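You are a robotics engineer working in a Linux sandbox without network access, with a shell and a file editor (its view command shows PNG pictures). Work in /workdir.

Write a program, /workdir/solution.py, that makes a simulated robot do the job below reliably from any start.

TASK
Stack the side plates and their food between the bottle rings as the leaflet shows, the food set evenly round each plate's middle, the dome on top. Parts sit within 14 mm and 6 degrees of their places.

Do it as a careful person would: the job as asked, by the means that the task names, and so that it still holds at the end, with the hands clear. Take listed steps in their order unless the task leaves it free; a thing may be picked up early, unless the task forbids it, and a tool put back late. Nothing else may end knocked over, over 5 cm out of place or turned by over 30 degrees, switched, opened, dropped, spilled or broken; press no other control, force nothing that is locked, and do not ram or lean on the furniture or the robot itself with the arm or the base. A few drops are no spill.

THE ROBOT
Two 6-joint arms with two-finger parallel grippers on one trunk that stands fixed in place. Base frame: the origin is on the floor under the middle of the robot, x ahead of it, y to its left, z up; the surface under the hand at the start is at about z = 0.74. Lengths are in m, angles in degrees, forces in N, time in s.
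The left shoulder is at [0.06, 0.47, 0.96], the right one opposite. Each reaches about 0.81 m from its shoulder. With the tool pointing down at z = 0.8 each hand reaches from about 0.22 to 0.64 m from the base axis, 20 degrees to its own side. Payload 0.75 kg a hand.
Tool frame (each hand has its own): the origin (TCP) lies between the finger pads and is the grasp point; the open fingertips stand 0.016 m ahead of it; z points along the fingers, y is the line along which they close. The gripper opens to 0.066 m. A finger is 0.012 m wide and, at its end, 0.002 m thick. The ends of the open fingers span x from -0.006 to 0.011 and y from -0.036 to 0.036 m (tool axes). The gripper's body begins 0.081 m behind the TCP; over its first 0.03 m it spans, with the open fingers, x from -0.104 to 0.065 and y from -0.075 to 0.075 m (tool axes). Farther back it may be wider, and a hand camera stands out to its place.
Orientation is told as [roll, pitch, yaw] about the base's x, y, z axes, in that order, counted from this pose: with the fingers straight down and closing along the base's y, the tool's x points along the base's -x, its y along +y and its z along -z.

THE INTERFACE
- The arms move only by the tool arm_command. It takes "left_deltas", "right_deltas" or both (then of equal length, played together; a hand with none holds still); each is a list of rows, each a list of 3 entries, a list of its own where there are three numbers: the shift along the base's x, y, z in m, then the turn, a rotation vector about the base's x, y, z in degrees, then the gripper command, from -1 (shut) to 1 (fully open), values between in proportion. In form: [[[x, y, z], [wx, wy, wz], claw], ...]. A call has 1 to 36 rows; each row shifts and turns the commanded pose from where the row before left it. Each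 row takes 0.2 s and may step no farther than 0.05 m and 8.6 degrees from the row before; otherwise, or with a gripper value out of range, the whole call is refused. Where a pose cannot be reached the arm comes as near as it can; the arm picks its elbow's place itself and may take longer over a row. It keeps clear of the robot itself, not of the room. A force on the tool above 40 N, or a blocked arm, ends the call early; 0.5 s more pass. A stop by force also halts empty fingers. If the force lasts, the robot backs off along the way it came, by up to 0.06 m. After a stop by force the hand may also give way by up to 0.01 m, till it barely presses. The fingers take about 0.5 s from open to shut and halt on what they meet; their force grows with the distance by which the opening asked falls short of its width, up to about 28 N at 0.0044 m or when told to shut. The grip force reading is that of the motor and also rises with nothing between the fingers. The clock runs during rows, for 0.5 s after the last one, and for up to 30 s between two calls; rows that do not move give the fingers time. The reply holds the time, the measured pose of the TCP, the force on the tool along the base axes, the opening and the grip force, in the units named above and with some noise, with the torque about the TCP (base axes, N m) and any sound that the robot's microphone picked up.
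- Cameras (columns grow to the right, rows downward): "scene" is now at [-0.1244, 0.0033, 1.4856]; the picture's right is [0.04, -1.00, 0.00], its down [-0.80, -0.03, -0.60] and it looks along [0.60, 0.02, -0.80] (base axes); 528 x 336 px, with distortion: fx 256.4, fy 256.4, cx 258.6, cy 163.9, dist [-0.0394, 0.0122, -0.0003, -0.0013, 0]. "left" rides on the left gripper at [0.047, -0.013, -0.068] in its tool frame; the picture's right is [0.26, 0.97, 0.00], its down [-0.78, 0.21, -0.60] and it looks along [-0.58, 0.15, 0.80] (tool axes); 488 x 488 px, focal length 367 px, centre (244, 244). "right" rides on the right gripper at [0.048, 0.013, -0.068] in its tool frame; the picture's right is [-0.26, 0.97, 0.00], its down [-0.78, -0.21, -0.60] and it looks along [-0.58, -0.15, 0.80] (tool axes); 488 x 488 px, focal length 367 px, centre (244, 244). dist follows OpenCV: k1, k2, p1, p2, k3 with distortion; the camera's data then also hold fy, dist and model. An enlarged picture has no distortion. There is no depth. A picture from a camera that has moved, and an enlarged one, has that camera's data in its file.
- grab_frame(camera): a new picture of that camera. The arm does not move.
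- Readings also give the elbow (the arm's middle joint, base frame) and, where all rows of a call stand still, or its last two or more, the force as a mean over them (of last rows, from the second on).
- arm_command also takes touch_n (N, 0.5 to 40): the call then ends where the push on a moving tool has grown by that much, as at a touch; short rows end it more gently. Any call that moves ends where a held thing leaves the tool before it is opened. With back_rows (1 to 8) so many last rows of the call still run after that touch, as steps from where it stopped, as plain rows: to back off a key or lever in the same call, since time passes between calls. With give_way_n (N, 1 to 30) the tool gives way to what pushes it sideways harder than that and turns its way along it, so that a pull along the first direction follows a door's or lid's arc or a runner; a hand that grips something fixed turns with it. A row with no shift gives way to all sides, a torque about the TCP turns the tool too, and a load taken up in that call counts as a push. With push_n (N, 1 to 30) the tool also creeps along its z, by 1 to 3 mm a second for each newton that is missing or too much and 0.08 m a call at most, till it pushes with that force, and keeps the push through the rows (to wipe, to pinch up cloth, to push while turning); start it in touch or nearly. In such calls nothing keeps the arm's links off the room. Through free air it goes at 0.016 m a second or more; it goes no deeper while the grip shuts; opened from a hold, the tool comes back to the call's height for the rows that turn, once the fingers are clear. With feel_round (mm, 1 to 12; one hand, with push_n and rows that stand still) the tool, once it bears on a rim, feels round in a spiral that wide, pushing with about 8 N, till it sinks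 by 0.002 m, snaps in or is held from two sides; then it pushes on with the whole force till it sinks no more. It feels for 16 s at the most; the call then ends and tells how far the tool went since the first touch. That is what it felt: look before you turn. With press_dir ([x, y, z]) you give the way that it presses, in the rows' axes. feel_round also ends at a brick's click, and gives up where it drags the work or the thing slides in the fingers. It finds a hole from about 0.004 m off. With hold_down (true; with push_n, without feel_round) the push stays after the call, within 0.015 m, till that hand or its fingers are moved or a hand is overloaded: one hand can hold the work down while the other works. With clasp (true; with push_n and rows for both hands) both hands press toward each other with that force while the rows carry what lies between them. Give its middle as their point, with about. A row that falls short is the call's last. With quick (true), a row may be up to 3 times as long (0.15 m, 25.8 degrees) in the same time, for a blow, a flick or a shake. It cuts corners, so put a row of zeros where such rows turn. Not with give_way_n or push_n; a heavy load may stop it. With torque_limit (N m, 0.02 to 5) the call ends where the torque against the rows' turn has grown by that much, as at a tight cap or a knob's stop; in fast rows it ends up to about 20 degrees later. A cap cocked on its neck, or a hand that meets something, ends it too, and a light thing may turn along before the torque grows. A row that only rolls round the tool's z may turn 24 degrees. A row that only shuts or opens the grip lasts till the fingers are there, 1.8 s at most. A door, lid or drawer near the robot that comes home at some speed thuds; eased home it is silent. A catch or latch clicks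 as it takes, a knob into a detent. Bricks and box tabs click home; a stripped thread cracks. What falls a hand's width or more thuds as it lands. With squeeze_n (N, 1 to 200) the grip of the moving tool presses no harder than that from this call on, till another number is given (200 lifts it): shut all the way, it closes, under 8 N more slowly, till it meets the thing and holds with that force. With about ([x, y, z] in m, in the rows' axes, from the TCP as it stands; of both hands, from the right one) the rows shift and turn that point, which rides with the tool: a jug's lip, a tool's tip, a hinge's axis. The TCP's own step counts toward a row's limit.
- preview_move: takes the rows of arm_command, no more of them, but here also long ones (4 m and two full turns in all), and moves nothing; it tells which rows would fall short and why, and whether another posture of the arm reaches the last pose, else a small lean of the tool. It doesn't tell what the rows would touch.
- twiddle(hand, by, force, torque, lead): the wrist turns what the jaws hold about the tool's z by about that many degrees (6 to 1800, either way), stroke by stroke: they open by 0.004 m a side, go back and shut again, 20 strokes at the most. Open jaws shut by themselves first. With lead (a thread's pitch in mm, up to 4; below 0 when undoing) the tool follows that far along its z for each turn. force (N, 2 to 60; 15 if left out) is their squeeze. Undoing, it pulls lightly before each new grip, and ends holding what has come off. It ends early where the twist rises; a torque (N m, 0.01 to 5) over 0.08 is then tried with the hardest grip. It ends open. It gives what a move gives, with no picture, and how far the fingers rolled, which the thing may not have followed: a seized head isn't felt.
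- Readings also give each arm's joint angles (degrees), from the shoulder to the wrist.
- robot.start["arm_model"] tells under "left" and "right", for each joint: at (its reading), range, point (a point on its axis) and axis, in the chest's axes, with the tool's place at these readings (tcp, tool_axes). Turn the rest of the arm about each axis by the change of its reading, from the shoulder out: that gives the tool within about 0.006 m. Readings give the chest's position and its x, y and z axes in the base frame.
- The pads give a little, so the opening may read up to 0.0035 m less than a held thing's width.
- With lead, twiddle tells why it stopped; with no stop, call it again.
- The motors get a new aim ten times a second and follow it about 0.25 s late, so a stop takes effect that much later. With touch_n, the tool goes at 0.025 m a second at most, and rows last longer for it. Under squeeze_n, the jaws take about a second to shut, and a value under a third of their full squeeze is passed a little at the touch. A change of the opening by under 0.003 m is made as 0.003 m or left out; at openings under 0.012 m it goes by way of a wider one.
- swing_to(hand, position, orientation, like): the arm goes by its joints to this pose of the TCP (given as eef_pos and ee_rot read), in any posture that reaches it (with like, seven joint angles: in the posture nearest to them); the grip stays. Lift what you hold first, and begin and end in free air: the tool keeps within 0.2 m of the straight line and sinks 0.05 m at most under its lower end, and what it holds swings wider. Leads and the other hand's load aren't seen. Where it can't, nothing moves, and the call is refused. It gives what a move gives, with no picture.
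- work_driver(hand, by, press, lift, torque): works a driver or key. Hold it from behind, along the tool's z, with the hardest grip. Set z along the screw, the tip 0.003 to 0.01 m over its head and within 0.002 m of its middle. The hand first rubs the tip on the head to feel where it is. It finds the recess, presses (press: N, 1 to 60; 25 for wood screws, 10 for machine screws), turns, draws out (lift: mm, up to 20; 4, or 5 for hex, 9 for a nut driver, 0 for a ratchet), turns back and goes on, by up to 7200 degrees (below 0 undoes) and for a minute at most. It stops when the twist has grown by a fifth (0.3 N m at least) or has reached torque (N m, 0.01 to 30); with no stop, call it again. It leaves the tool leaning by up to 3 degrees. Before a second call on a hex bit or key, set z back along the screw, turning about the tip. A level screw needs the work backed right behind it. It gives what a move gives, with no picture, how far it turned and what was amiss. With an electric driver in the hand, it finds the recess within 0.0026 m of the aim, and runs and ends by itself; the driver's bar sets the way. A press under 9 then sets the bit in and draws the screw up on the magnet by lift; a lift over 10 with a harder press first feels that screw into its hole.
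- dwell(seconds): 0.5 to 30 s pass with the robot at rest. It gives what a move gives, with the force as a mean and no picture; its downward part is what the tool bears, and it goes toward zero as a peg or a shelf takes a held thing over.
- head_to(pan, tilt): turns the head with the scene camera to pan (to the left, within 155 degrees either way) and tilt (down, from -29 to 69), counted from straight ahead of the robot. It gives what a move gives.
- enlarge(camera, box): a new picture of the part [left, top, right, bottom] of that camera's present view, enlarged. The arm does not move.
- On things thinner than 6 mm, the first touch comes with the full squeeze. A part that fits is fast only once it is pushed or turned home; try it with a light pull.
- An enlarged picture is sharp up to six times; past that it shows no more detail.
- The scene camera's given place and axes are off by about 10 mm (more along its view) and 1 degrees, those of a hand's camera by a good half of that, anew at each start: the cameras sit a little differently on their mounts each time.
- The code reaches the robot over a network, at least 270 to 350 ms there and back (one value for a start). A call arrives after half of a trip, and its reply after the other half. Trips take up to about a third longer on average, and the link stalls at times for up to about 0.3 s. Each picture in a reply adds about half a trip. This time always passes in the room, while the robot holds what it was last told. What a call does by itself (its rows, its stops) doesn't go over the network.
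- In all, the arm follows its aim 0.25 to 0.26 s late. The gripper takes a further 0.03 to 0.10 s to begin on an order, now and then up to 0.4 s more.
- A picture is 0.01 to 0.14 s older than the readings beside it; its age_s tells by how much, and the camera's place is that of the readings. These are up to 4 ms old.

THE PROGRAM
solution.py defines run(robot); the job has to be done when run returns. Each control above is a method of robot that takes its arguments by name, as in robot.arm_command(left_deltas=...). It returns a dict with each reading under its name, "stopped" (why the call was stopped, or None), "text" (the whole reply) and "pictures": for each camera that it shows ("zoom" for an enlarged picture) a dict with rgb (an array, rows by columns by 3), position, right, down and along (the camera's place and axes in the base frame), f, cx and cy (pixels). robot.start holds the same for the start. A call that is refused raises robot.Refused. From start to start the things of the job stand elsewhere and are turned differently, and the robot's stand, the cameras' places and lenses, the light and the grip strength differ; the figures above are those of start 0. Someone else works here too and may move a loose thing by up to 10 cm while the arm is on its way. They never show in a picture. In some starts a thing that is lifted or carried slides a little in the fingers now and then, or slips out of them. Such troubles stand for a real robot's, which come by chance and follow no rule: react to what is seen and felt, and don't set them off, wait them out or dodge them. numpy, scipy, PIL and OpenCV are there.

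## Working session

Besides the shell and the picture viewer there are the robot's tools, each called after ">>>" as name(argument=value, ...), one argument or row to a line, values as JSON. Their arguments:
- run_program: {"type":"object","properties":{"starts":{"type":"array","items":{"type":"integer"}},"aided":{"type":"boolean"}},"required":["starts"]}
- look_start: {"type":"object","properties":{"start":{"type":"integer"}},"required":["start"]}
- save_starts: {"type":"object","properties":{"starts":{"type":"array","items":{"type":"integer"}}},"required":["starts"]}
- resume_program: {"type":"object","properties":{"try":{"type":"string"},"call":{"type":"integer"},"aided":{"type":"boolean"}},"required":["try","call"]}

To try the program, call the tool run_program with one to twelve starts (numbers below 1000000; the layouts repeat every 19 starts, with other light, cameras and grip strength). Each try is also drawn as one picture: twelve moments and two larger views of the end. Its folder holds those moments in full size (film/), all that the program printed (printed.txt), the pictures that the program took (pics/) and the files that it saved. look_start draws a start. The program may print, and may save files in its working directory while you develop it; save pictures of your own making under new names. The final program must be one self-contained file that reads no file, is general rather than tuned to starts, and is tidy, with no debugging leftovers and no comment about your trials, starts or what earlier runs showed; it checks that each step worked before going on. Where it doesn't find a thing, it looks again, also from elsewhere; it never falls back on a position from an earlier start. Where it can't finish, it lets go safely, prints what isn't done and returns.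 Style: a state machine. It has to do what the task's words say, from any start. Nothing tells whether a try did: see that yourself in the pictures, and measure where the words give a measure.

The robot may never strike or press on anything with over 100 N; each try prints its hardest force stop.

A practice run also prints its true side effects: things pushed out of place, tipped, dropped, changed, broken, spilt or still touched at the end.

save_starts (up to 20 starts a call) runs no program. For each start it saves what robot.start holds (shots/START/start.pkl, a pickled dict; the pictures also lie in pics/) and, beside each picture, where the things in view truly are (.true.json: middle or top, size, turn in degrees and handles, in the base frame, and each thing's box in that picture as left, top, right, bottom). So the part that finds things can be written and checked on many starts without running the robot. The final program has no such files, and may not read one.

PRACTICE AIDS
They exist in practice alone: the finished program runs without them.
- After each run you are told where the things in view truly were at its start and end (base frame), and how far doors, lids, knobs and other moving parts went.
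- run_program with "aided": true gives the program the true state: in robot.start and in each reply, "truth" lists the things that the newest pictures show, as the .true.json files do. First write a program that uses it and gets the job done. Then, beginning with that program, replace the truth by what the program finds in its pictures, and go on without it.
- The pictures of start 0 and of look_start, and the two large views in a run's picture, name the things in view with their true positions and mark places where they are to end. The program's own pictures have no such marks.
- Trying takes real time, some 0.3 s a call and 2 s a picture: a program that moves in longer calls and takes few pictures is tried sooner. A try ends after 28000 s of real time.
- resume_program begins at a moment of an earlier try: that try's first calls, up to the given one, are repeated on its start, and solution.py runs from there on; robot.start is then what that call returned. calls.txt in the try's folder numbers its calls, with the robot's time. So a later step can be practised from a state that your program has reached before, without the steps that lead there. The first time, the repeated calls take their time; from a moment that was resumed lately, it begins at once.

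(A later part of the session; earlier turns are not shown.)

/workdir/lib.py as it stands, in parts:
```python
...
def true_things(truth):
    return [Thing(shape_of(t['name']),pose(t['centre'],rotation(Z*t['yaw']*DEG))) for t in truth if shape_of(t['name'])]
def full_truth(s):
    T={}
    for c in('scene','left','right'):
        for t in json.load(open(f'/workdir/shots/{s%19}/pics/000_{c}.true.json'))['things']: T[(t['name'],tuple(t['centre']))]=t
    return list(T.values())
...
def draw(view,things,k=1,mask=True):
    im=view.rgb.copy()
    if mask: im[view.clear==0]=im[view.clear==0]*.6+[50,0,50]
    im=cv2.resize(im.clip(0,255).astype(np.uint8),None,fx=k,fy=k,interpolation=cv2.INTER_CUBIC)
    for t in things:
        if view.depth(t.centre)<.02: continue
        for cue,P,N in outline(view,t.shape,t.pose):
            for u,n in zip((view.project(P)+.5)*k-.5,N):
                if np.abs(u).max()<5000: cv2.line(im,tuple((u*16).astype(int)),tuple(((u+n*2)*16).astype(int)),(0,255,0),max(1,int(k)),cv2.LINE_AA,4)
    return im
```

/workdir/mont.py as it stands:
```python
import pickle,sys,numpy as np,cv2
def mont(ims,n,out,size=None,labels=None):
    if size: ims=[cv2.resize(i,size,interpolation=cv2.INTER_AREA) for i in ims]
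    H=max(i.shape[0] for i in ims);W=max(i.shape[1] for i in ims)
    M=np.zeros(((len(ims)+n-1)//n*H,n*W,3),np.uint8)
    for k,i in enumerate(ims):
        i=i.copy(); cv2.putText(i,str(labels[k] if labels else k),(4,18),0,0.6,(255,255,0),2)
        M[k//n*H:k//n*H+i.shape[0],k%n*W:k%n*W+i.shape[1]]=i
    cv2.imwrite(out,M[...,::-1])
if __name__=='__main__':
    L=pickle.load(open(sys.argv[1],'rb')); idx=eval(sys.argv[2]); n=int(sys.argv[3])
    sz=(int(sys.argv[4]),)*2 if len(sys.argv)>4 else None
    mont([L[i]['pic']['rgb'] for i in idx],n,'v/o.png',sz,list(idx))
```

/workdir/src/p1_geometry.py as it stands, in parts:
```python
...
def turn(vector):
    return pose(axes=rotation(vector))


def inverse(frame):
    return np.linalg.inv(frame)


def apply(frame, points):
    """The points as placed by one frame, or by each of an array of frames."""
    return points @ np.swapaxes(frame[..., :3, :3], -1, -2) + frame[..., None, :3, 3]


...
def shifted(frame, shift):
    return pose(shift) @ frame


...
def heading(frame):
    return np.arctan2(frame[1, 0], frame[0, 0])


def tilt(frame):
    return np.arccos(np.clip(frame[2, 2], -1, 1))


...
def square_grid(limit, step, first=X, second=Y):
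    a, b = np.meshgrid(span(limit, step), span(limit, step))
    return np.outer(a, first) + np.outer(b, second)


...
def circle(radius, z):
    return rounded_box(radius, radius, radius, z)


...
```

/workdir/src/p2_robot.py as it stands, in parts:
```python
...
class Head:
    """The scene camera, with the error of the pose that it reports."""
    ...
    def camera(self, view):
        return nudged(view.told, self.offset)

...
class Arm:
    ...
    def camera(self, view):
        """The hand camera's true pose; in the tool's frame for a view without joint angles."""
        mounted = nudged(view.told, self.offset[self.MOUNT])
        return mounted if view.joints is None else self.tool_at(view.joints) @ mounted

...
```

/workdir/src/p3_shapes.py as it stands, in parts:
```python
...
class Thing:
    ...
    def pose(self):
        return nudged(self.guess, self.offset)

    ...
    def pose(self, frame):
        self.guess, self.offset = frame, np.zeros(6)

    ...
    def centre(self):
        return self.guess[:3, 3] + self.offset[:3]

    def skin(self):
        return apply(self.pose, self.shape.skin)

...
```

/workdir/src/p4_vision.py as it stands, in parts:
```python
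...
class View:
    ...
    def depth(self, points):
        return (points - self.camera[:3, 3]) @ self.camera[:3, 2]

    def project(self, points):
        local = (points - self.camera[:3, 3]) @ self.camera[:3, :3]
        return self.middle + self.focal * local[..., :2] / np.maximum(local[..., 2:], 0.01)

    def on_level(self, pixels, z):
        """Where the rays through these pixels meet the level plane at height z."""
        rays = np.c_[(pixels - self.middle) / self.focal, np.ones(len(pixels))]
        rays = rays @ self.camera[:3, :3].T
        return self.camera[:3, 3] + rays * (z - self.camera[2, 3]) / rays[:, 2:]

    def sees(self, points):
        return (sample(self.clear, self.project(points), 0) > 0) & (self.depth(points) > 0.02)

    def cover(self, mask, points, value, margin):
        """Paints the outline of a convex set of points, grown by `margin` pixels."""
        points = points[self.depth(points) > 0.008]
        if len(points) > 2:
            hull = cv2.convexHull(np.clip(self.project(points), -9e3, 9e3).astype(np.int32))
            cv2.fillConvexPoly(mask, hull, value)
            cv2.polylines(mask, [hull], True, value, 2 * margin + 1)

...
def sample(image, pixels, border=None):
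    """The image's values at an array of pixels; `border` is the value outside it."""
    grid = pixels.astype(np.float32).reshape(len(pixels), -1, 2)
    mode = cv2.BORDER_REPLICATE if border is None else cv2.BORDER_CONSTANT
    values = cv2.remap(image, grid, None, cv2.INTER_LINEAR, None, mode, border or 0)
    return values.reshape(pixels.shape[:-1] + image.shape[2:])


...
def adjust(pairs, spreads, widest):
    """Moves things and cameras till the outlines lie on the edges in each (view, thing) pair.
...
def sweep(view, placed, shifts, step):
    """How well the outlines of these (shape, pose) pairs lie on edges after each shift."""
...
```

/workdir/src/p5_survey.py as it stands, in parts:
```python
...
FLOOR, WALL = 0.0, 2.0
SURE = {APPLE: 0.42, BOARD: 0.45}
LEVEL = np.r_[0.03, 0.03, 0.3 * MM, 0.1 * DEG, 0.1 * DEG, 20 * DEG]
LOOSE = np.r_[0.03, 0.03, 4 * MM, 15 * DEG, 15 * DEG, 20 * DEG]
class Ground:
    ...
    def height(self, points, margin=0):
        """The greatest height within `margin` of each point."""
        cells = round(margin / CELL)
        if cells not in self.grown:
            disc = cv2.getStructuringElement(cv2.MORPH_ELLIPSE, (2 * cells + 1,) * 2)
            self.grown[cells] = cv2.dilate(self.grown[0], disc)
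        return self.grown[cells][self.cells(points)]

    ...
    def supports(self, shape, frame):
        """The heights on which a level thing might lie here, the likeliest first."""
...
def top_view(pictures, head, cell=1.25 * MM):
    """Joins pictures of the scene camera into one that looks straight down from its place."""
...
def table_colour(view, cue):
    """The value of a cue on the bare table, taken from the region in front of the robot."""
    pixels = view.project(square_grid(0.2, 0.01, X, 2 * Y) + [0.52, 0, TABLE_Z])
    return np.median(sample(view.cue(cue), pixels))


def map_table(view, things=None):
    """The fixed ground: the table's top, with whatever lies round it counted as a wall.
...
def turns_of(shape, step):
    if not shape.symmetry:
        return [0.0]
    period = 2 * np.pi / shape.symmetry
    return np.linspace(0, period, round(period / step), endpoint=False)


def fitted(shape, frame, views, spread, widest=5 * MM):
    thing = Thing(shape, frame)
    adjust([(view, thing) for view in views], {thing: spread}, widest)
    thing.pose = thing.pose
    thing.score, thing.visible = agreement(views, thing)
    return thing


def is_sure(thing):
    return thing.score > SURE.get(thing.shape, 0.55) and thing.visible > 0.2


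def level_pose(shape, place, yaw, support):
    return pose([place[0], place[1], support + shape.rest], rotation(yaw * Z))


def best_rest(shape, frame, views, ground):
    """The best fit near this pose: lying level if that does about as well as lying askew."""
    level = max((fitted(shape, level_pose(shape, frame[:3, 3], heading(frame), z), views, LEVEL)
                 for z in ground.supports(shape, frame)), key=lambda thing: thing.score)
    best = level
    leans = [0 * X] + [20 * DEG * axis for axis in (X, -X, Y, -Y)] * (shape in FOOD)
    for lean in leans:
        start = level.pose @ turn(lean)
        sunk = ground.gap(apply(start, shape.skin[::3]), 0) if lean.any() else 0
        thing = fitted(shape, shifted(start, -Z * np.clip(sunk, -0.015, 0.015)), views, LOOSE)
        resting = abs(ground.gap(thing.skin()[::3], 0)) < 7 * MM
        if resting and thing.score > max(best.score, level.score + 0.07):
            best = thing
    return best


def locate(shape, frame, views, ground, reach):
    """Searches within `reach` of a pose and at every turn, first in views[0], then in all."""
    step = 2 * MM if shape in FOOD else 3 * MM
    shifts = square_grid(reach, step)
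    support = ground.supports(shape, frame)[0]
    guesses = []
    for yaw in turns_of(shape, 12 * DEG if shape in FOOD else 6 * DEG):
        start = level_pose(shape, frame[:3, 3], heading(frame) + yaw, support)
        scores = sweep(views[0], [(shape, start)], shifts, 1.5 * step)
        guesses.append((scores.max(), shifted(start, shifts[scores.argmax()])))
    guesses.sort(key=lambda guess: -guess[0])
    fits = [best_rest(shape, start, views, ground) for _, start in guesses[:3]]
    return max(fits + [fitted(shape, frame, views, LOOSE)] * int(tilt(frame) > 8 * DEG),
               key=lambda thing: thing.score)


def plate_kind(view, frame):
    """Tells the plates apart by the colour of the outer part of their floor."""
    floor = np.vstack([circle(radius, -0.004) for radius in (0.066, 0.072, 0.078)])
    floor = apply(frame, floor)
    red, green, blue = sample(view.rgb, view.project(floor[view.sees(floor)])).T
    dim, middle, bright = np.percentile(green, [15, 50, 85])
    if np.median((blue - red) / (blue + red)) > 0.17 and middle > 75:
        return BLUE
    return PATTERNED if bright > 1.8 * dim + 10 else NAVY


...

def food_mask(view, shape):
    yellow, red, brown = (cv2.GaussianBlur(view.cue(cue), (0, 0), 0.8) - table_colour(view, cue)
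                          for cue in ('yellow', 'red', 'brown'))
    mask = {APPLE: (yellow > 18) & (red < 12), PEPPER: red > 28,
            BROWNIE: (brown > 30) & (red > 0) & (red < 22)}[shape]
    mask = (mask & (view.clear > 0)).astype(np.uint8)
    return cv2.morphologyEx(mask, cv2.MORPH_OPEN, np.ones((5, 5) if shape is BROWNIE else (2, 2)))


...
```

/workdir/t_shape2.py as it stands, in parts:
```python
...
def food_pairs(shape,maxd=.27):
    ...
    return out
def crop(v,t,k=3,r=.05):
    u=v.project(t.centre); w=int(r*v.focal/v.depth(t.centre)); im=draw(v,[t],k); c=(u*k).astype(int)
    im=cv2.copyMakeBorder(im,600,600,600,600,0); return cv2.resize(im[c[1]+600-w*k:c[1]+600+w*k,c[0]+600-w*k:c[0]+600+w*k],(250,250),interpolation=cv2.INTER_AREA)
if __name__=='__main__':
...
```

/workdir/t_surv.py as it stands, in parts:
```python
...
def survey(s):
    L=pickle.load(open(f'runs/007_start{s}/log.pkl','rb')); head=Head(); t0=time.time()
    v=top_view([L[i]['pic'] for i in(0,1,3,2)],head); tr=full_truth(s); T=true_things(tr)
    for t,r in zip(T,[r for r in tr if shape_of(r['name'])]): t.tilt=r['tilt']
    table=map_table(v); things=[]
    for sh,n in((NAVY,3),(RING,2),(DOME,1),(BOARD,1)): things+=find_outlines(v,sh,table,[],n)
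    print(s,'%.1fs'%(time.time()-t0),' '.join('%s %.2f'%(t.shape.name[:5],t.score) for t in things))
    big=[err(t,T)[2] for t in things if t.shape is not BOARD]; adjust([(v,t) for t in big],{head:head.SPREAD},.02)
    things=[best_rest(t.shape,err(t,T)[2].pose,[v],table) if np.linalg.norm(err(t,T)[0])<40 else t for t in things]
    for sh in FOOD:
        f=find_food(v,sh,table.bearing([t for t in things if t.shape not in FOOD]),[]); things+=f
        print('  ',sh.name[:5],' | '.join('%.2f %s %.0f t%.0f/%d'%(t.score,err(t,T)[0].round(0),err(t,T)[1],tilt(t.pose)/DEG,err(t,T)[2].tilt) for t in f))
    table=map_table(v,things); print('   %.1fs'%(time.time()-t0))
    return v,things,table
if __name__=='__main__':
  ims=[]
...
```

```bash
cd /workdir; python3 - <<'E'
s=open('src/p4_vision.py').read()
s=s.replace('''        return (sample(self.clear, self.project(points), 0) > 0) & (self.depth(points) > 0.02)
''','''        column, row = np.rint(self.project(points)).astype(int).T
        rows, columns = self.clear.shape
        inside = (row >= 0) & (row < rows) & (column >= 0) & (column < columns)
        return inside & (self.clear[row % rows, column % columns] > 0) & (self.depth(points) > 0.02)
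''')
open('src/p4_vision.py','w').write(s)
E
export OMP_NUM_THREADS=1; python3 t_surv.py 0 > v/a.txt & python3 t_surv.py 1 > v/b.txt; wait; cat v/a.txt v/b.txt | tr -s ' ' | sed 's/\. / /g; s/\.\]/]/g'
```

```text
0 4.7s pale 0.91 navy 0.81 patte 0.66 bottl 0.86 bottl 0.84 dome 0.75 board 0.80
 apple 0.59 [-10 2 4] 169 t42/0 | 0.60 [-10 2 4] 171 t39/0 | 0.54 [-1 -0 -1] -2 t0/0
 brown 0.77 [ 5 -2 -7] -6 t0/18 | 0.77 [-6 1 9] -6 t27/20
 peppe 0.87 [-1 0 -0] 1 t0/5 | 0.82 [-0 0 -1] 0 t0/39
 6.9s
11 4.6s pale 0.93 navy 0.85 patte 0.67 bottl 0.94 bottl 0.93 dome 0.73 board 0.81
 apple 0.57 [-1 0 -1] -3 t0/0 | 0.58 [-10 1 3] 174 t31/0 | 0.57 [-13 4 8] 169 t33/0
 brown 0.80 [-0 -0 -0] -0 t0/0 | 0.82 [-0 -1 -0] 0 t0/0
 peppe 0.83 [ 1 -0 -0] -0 t0/5 | 0.86 [-0 -1 -0] -0 t0/5
 7.0s
21 4.3s pale 0.91 navy 0.83 patte 0.69 bottl 0.83 bottl 0.83 dome 0.79 board 0.75
 apple 0.57 [ 0 -0 -1] -4 t0/0 | 0.54 [ 0 0 -1] -3 t0/0 | 0.56 [ 0 -1 -1] -6 t0/0
 brown 0.85 [ 6 -3 -10] -1 t0/0 | 0.85 [-0 -0 -0] -1 t0/0
 peppe 0.86 [ 1 -1 -3] 0 t0/49 | 0.87 [-0 0 -0] 0 t0/5
 6.7s
24 4.4s pale 0.93 navy 0.87 patte 0.79 bottl 0.91 bottl 0.88 dome 0.82 board 0.87
 apple 0.65 [-0 -1 -1] -2 t0/0 | 0.65 [-0 -1 -1] -2 t0/0 | 0.61 [-1 -2 -1] -5 t0/0
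 brown 0.86 [-0 -1 -0] -0 t0/0 | 0.86 [-0 -1 -0] 0 t0/0
 peppe 0.90 [-0 -1 -0] 0 t0/5 | 0.89 [-0 -1 -0] 0 t0/5
 6.7s
26 4.1s pale 0.84 navy 0.75 patte 0.67 bottl 0.70 bottl 0.68 dome 0.69 board 0.58
 apple 0.61 [-10 1 3] 173 t28/0 | 0.57 [ 0 0 -1] -0 t0/0 | 0.55 [-0 -1 -1] -3 t0/0
 brown 0.86 [ 8 -4 -10] -0 t0/0 | 0.57 [516 275 -3] 6 t25/0
 peppe 0.89 [ 0 -1 -0] -1 t0/5 | 0.83 [-1 -0 -0] 1 t0/5
 6.1s
28 4.1s pale 0.93 navy 0.90 patte 0.86 bottl 0.93 bottl 0.92 dome 0.85 board 0.86
 apple 0.64 [-0 -0 -1] -2 t0/0 | 0.62 [-0 -0 -1] -2 t0/0 | 0.59 [ 0 -1 -1] -5 t0/0
 brown 0.83 [ 2 -1 -3] 4 t26/21 | 0.87 [-1 -0 -0] 1 t0/0
 peppe 0.89 [-0 -1 -0] 0 t0/5 | 0.88 [ 0 -1 -0] 0 t0/5
 6.2s
4 4.7s pale 0.92 navy 0.84 patte 0.79 bottl 0.89 bottl 0.86 dome 0.81 board 0.76
 apple 0.65 [ 0 -0 -1] -3 t0/0 | 0.63 [ 0 -0 -1] -3 t0/0 | 0.58 [ 0 -1 -1] -5 t0/0
 brown 0.86 [-0 -1 -0] 0 t0/0
 peppe 0.90 [ 0 -1 -0] 0 t0/5 | 0.88 [ 0 -1 -0] -1 t0/5
 6.9s
20 4.4s pale 0.90 navy 0.81 patte 0.69 bottl 0.86 bottl 0.85 dome 0.80 board 0.77
 apple 0.60 [-7 2 -1] 176 t31/0 | 0.55 [ 0 -1 -1] -3 t0/0 | 0.57 [-0 -0 -1] -2 t0/0
 brown 0.83 [-0 -0 -0] -1 t0/0
 peppe 0.89 [-0 -1 -0] -0 t0/5 | 0.88 [ 0 -1 -0] -0 t0/5
 6.5s
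22 4.4s pale 0.95 navy 0.90 patte 0.83 bottl 0.92 bottl 0.91 dome 0.84 board 0.78
 apple 0.59 [-13 4 8] 164 t33/0 | 0.57 [-1 -1 -1] -3 t0/0 | 0.59 [-9 2 4] 171 t44/0
 brown 0.85 [ 7 -4 -10] 0 t0/0 | 0.84 [-1 -0 -0] -1 t0/0
 peppe 0.88 [-1 -0 -0] 1 t0/5 | 0.84 [-1 -0 -0] -1 t0/5
 6.8s
25 4.4s pale 0.88 navy 0.81 patte 0.76 bottl 0.73 bottl 0.72 dome 0.80 board 0.77
 apple 0.56 [-1 0 -1] -1 t0/0 | 0.55 [-1 -1 -1] -3 t0/0 | 0.57 [-11 1 4] 172 t36/0
 brown 0.82 [ 6 -4 -10] -1 t0/0 | 0.82 [-0 -0 -0] -0 t0/0
 peppe 0.89 [-1 -0 -0] -1 t0/5 | 0.88 [-1 -0 -0] -1 t0/5
 6.5s
27 4.4s pale 0.95 navy 0.87 patte 0.84 bottl 0.88 bottl 0.84 dome 0.82 board 0.82
 apple 0.63 [-1 -1 -0] -5 t0/0 | 0.60 [-10 3 3] 171 t30/0 | 0.57 [-0 -1 -1] -5 t0/0
 brown 0.83 [-0 -0 -0] 0 t0/0 | 0.85 [-1 -0 -0] -1 t0/0
 peppe 0.89 [ 6 -4 -10] 0 t0/5 | 0.89 [-1 -0 -0] -1 t0/5
 6.5s
29 4.3s pale 0.92 navy 0.80 patte 0.72 bottl 0.90 bottl 0.88 dome 0.77 board 0.82
 apple 0.61 [ 0 -1 -1] -3 t0/0 | 0.58 [ 0 -1 -1] -4 t0/0 | 0.53 [ 0 -1 -1] -5 t0/0
 brown 0.83 [ 3 -2 -3] -1 t19/22 | 0.81 [-4 -2 7] -4 t26/16
 peppe 0.89 [-0 -1 -0] -1 t0/5 | 0.87 [-0 -1 -0] -1 t0/5
 6.3s
```

```bash
cd /workdir; sed -i 's/^out={}/out={}/' t_shape0.py; python3 - <<'E'
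import pickle,numpy as np
C=pickle.load(open('v/cal3.pkl','rb'))
pickle.dump({k:(np.r_[a[:6],a[12:]],b) for k,(a,b) in C.items()},open('v/cal2.pkl','wb'))
E
cat > t_ap.py <<'E'
from t_shape2 import *
P=food_pairs(APPLE,.26); print(len(P))
def az(v,t):
    d=inverse(t.pose)@v.camera[:,3]; return np.arctan2(d[1],d[0]),np.arctan2(d[2],np.hypot(*d[:2]))
P.sort(key=lambda p:az(*p)[0]); P=[P[int(i)] for i in np.linspace(0,len(P)-1,18)]
ims=[]
for v,t in P:
    ims.append(cv2.resize(crop(v,t,4,.036),(330,330)))
mont(ims,6,'v/o.png',labels=['%d %d'%tuple(np.array(az(*p))/DEG) for p in P])
E
sed -i 's/(250,250),interpolation=cv2.INTER_AREA/(330,330),interpolation=cv2.INTER_AREA/; s/def crop(v,t,k=3,r=.05):/def crop(v,t,k=3,r=.05):/' t_shape2.py; sed -i 's/(0,255,0),max(1,int(k)),cv2.LINE_AA,4)/(0,255,0),max(1,int(k*.6)),cv2.LINE_AA,4)/' lib.py; python3 t_ap.py
```

```text
23
```

View /workdir/v/o.png

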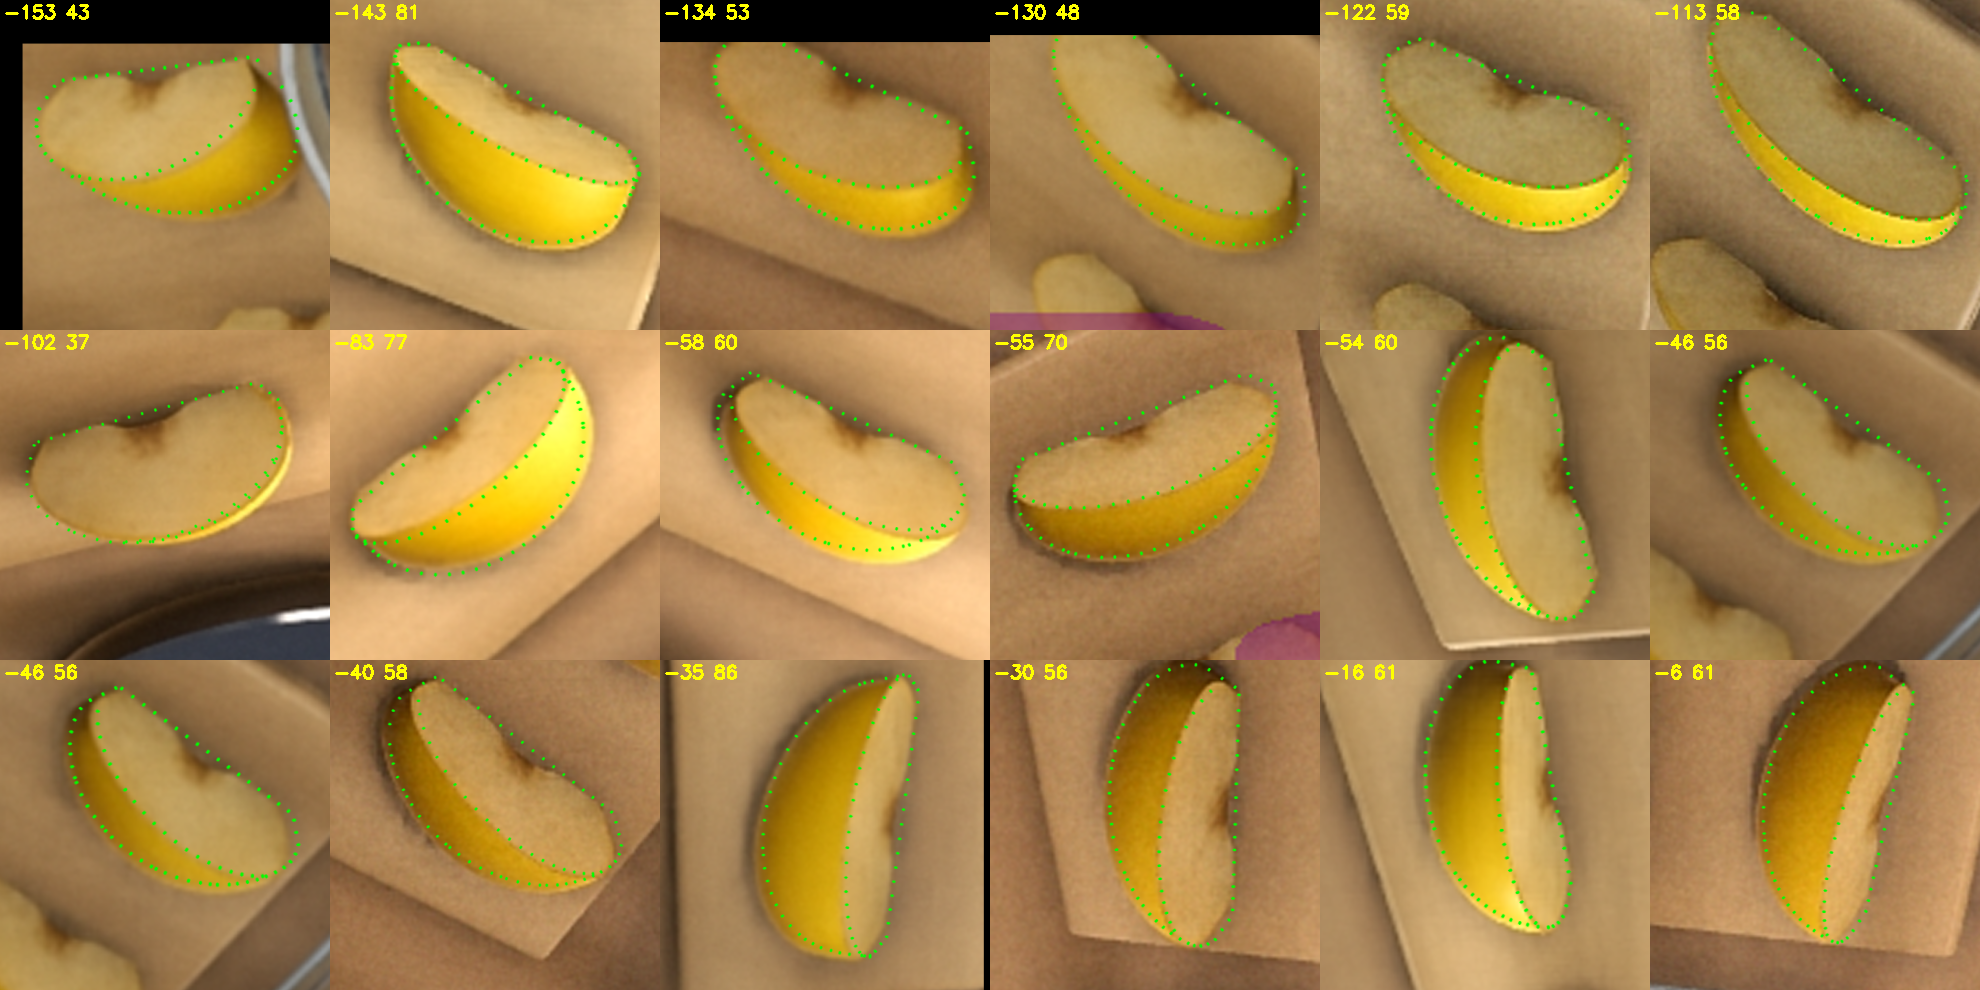

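```bash
cd /workdir; cat > t_b.py <<'E'
from lib import *
for s in [0,4,11,20,21,22,24,25,26,27,28,29]:
    L=pickle.load(open(f'runs/007_start{s}/log.pkl','rb')); head=Head()
    v=top_view([L[i]['pic'] for i in(0,1,3,2)],head); T=true_things(full_truth(s))
    adjust([(v,t) for t in T if t.shape in PLATES+[RING,DOME]],{head:head.SPREAD},.02)
    c={k:cv2.GaussianBlur(v.cue(k),(0,0),.8)-table_colour(v,k) for k in('yellow','red','brown','warm','light')}
    o=''
    for sh in(BROWNIE,PEPPER,NAVY):
        t=[t for t in T if t.shape is sh][0]; m=np.zeros_like(v.clear); v.cover(m,t.skin(),1,0); m=cv2.erode(m,np.ones((7,7)))
        o+=' '+sh.name[:3]+' '+' '.join('%s%d..%d'%(k[0],*np.percentile(c[k][m>0],[10,90])) for k in c)
    print(s,'tab',[int(table_colour(v,k)) for k in c],o)
E
python3 t_b.py
```

```text
0 tab [15, 10, -138, 26, 287]  bro y-8..-4 r3..5 b29..41 w-5..1 l-46..-28 pep y-6..9 r27..45 b70..109 w19..44 l-52..-15 nav y-27..-21 r-19..-13 b13..24 w-46..-35 l-62..-47
4 tab [17, 13, -126, 30, 271]  bro y-12..-2 r0..5 b14..27 w-12..2 l-27..-9 pep y-5..8 r29..44 b71..101 w21..42 l-42..-15 nav y-26..-23 r-18..-14 b8..18 w-43..-37 l-48..-36
11 tab [17, 11, -132, 28, 279]  bro y-7..-2 r3..9 b35..48 w-3..6 l-67..-33 pep y-5..6 r32..43 b83..106 w24..40 l-51..-29 nav y-25..-21 r-17..-14 b12..19 w-42..-34 l-55..-40
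20 tab [17, 12, -133, 29, 279]  bro y-10..-6 r1..4 b24..38 w-8..-2 l-46..-20 pep y-6..5 r29..43 b75..104 w21..40 l-45..-18 nav y-26..-22 r-18..-14 b7..18 w-43..-36 l-51..-37
21 tab [21, 14, -131, 35, 281]  bro y-6..-2 r5..9 b34..58 w0..5 l-80..-31 pep y-8..14 r25..45 b64..101 w15..43 l-51..-11 nav y-28..-24 r-18..-15 b10..17 w-45..-39 l-51..-40
22 tab [14, 11, -139, 26, 292]  bro y-3..0 r7..11 b37..69 w3..10 l-91..-36 pep y-1..13 r25..46 b61..110 w20..47 l-59..-14 nav y-25..-20 r-18..-12 b14..24 w-43..-33 l-61..-47
24 tab [17, 13, -129, 30, 276]  bro y-7..-3 r4..8 b31..53 w-2..3 l-72..-26 pep y-8..8 r27..44 b69..101 w18..42 l-42..-14 nav y-27..-25 r-19..-16 b8..17 w-45..-41 l-49..-39
25 tab [15, 10, -135, 26, 279]  bro y-5..-1 r5..8 b35..55 w0..6 l-77..-33 pep y-6..10 r28..45 b73..104 w20..45 l-46..-18 nav y-26..-22 r-18..-14 b12..18 w-44..-37 l-53..-43
26 tab [17, 11, -137, 28, 284]  bro y-10..-4 r1..5 b21..32 w-8..0 l-35..-17 pep y-4..9 r31..44 b77..102 w25..43 l-43..-21 nav y-26..-22 r-18..-14 b8..18 w-44..-38 l-51..-40
27 tab [19, 12, -139, 31, 287]  bro y-6..-2 r4..9 b36..54 w-1..5 l-76..-34 pep y-6..10 r28..44 b72..103 w20..42 l-47..-19 nav y-29..-25 r-19..-16 b12..19 w-47..-41 l-55..-44
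28 tab [18, 12, -136, 31, 286]  bro y-6..-3 r5..9 b32..51 w-2..4 l-67..-27 pep y-6..8 r30..44 b74..101 w21..42 l-43..-16 nav y-26..-24 r-18..-15 b9..16 w-44..-39 l-48..-39
29 tab [15, 12, -123, 27, 264]  bro y-11..-4 r1..5 b22..31 w-9..0 l-30..-15 pep y-7..8 r28..45 b65..105 w20..44 l-45..-11 nav y-27..-24 r-18..-15 b10..18 w-45..-39 l-51..-41
```

```bash
cd /workdir; python3 - <<'E'
s=open('src/p5_survey.py').read()
a=s.index('def best_rest'); b=s.index('def plate_kind')
s=s[:a]+'''def best_rest(shape, frame, views, ground):
    """The best fit near this pose that rests on the ground: level, unless plainly askew."""
    def merit(thing):
        gap = ground.gap(apply(thing.pose, shape.skin[::3] * [0.88, 0.88, 1]), 0)
        merit = thing.score - 0.03 * np.clip(abs(gap) / MM - 2.5, 0, 10)
        askew = tilt(thing.pose) > 1 * DEG
        overhang = thing.centre[2] - shape.rest - ground.height(thing.centre, 2 * MM) > 4 * MM
        return merit - (0.07 if askew else 0.15 * (overhang and shape in FOOD))

    fits = [fitted(shape, level_pose(shape, frame[:3, 3], heading(frame), z), views, LEVEL)
            for z in ground.supports(shape, frame)]
    starts = [max(fits, key=merit).pose, frame]
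    for axis in (X, -X, Y, -Y) * (shape in FOOD):
        start = starts[0] @ turn(20 * DEG * axis)
        gap = ground.gap(apply(start, shape.skin[::3]), 0)
        starts.append(shifted(start, -Z * np.clip(gap, -0.015, 0.015)))
    return max(fits + [fitted(shape, start, views, LOOSE) for start in starts], key=merit)


def locate(shape, frame, views, ground, reach):
    """Searches within `reach` of a pose and at every turn, first in views[0], then in all."""
    step = 2.5 * MM if shape in FOOD else 4 * MM
    shifts = square_grid(reach, step)
    support = ground.supports(shape, frame)[0]
    guesses = []
    for yaw in turns_of(shape, 12 * DEG if shape in FOOD else 6 * DEG):
        start = level_pose(shape, frame[:3, 3], heading(frame) + yaw, support)
        scores = sweep(views[0], [(shape, start)], shifts, 1.3 * step)
        guesses.append((scores.max(), shifted(start, shifts[scores.argmax()])))
    guesses.sort(key=lambda guess: -guess[0])
    fits = [fitted(shape, start, views[:1], LEVEL) for _, start in guesses[:6]]
    return best_rest(shape, max(fits, key=lambda thing: thing.score).pose, views, ground)


'''+s[b:]
a=s.index('def food_mask')
s=s[:a]+'''def food_likeness(view, shape):
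    """A map of how much the colours about each pixel look like this food."""
    yellow, red, brown = (cv2.GaussianBlur(view.cue(cue), (0, 0), 1) - table_colour(view, cue)
                          for cue in ('yellow', 'red', 'brown'))
    likeness = {APPLE: 2 * yellow * (red < 12), PEPPER: red - 15,
                BROWNIE: np.minimum(brown, 40) * (red > -5) * (red < 18)}[shape]
    return (np.maximum(likeness, 0) * view.clear).astype(np.float32)


def find_food(view, shape, ground, known, count):
    """Up to `count` pieces of a food on the table or the stack, other than the known ones."""
    likeness, found = food_likeness(view, shape), []
    for thing in known:
        view.cover(likeness, thing.skin()[::5], 0, 3)
    zoom = view.focal / (view.camera[2, 3] - TABLE_Z)
    for _ in range(count + 12):
        _, peak, _, pixel = cv2.minMaxLoc(cv2.GaussianBlur(likeness, (0, 0), 7 * MM * zoom))
        if peak < 7 or sum(thing.score > SURE[shape] + 0.1 for thing in found) == count:
            break
        cv2.circle(likeness, pixel, int(0.022 * zoom), 0, -1)
        ray = np.vstack([view.on_level(np.array([pixel]), z)
                         for z in TABLE_Z + np.arange(0.2, 0.013, -2 * MM)])
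        under = ground.height(ray)
        place = ray[np.argmax(np.r_[((ray[:, 2] < under + 0.016) & (under < WALL))[:-1], True])]
        if FLOOR < ground.height(place) < WALL:
            thing = locate(shape, pose(place), [view], ground, 0.025)
            if is_sure(thing) and all(distance(thing, other) > 0.018 for other in known + found):
                view.cover(likeness, thing.skin()[::5], 0, 3)
                found.append(thing)
    return sorted(found, key=lambda thing: -thing.score)[:count]


def find(view, shape, ground, known, count):
    return (find_food if shape in FOOD else find_outlines)(view, shape, ground, known, count)
'''
s=s.replace("SURE = {APPLE: 0.42, BOARD: 0.45}","SURE = {APPLE: 0.42, BROWNIE: 0.6, PEPPER: 0.6, BOARD: 0.45}")
s=s.replace('''def level_pose(''','''def distance(thing, other):
    return np.linalg.norm(thing.centre - other.centre)


def level_pose(''')
open('src/p5_survey.py','w').write(s)
s=open('t_surv.py').read()
s=s.replace("    for sh in FOOD:\n","    table=map_table(v,things)\n    for sh in FOOD:\n").replace("FOOD]),[]);","FOOD]),[],2+(sh is APPLE));").replace("    table=map_table(v,things); print('   %.1fs'%(time.time()-t0))\n","")
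open('t_surv.py','w').write(s)
E
export OMP_NUM_THREADS=1; python3 t_surv.py 0 > v/a.txt & python3 t_surv.py 1 > v/b.txt; wait; cat v/a.txt v/b.txt | grep -v pale| tr -s ' ' | sed 's/\. / /g; s/\.\]/]/g'
```

```text
 apple 0.56 [-1 1 -1] -1 t0/0 | 0.54 [-1 -0 -1] -2 t0/0 | 0.52 [-1 -0 -1] -2 t0/0
 brown 0.77 [-2 1 1] 3 t22/18 | 0.77 [-0 -0 -1] 0 t23/20
 peppe 0.87 [-1 0 -0] 1 t0/5 | 0.82 [-0 0 -1] 0 t0/39
 apple 0.57 [ 1 -0 -2] -2 t0/0 | 0.56 [ 0 0 -2] -2 t0/0 | 0.52 [ 1 0 -2] -2 t0/0
 brown 0.82 [ 0 -1 -1] 0 t0/0 | 0.80 [ 1 -1 -2] -0 t0/0
 peppe 0.86 [ 1 -1 -2] -0 t0/5 | 0.83 [ 1 -0 -0] -0 t0/5
 apple 0.56 [ 0 -0 -1] -4 t0/0 | 0.56 [ 0 -1 -1] -6 t0/0 | 0.53 [ 0 -0 -1] -3 t0/0
 brown 0.85 [-0 -0 -0] -1 t0/0 | 0.82 [-0 -0 -0] -2 t0/0
 peppe 0.87 [-0 0 -0] 0 t0/5 | 0.86 [ 1 -1 -3] 0 t0/49
 apple 0.65 [-0 -0 -1] -2 t0/0 | 0.64 [-0 -1 -1] -3 t0/0 | 0.61 [-1 -2 -1] -5 t0/0
 brown 0.86 [-0 -1 -0] 0 t0/0 | 0.86 [-0 -1 -0] -0 t0/0
 peppe 0.90 [-0 -1 -0] 0 t0/5 | 0.89 [-0 -1 -0] 0 t0/5
 apple 0.58 [-1 -2 -1] -4 t0/0 | 0.57 [ 0 0 -1] -1 t0/0 | 0.55 [-0 -1 -1] -4 t0/0
 brown 0.85 [ 0 -1 -0] -0 t0/0 | 0.82 [ 0 -1 -1] 1 t23/19
 peppe 0.89 [ 0 -1 -0] -1 t1/5 | 0.83 [-1 -0 -0] 1 t0/5
 apple 0.64 [-0 -0 -1] -2 t0/0 | 0.62 [-0 -0 -1] -2 t0/0 | 0.59 [ 0 -1 -1] -5 t0/0
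 brown 0.86 [-1 -0 -0] 1 t0/0 | 0.83 [ 2 -1 -3] 4 t26/21
 peppe 0.89 [-0 -1 -0] -0 t0/5 | 0.88 [ 0 -1 -0] 0 t0/5
 apple 0.64 [ 0 -1 -1] -3 t0/0 | 0.63 [ 0 -0 -1] -3 t0/0 | 0.58 [ 0 -1 -1] -5 t0/0
 brown 0.86 [-0 -1 -0] 0 t0/0 | 0.79 [-1 -0 0] 0 t23/23
 peppe 0.90 [ 0 -1 -0] -0 t1/5 | 0.88 [ 0 -1 -0] -1 t0/5
 apple 0.58 [-0 -0 -1] -3 t0/0 | 0.57 [-0 0 -1] -2 t0/0 | 0.55 [ 0 -1 -1] -3 t0/0
 brown 0.83 [-0 -0 -0] -1 t0/0 | 0.75 [ 0 -1 -1] 2 t22/18
 peppe 0.89 [-0 -1 -0] -0 t0/5 | 0.88 [ 0 -1 -0] -1 t0/5
 apple 0.57 [-1 -1 -1] -3 t0/0 | 0.56 [-0 -0 -1] -2 t0/0 | 0.52 [-0 -1 -1] -3 t0/0
 brown 0.84 [-1 -0 -0] -1 t0/0 | 0.81 [-0 -0 -0] 0 t0/0
 peppe 0.88 [-1 -0 -0] 1 t0/5 | 0.84 [-1 -0 -0] -1 t0/5
 apple 0.56 [-1 0 -1] -1 t0/0 | 0.55 [-1 -1 -1] -3 t0/0 | 0.51 [-1 -0 -1] -2 t0/0
 brown 0.82 [-0 -0 -0] -0 t0/0 | 0.80 [-1 -1 -0] -2 t0/0
 peppe 0.89 [-1 -0 -0] -1 t0/5 | 0.88 [-1 -0 -0] -1 t0/5
 apple 0.63 [-1 -1 -0] -5 t0/0 | 0.58 [-1 -1 -1] -5 t0/0 | 0.56 [-0 -1 -1] -4 t0/0
 brown 0.86 [-1 -0 -0] -1 t0/0 | 0.83 [-0 -0 -0] 1 t0/0
 peppe 0.89 [-0 -0 -0] 0 t0/5 | 0.89 [-1 -0 -0] -1 t0/5
 apple 0.61 [ 0 -1 -1] -3 t0/0 | 0.58 [ 0 -1 -1] -4 t0/0 | 0.53 [ 0 -1 -1] -6 t0/0
 brown 0.81 [-4 0 6] -2 t17/22 | 0.81 [-1 -2 2] -4 t26/16
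 peppe 0.89 [-0 -1 -0] -1 t0/5 | 0.87 [-0 -1 -0] -1 t0/5
```

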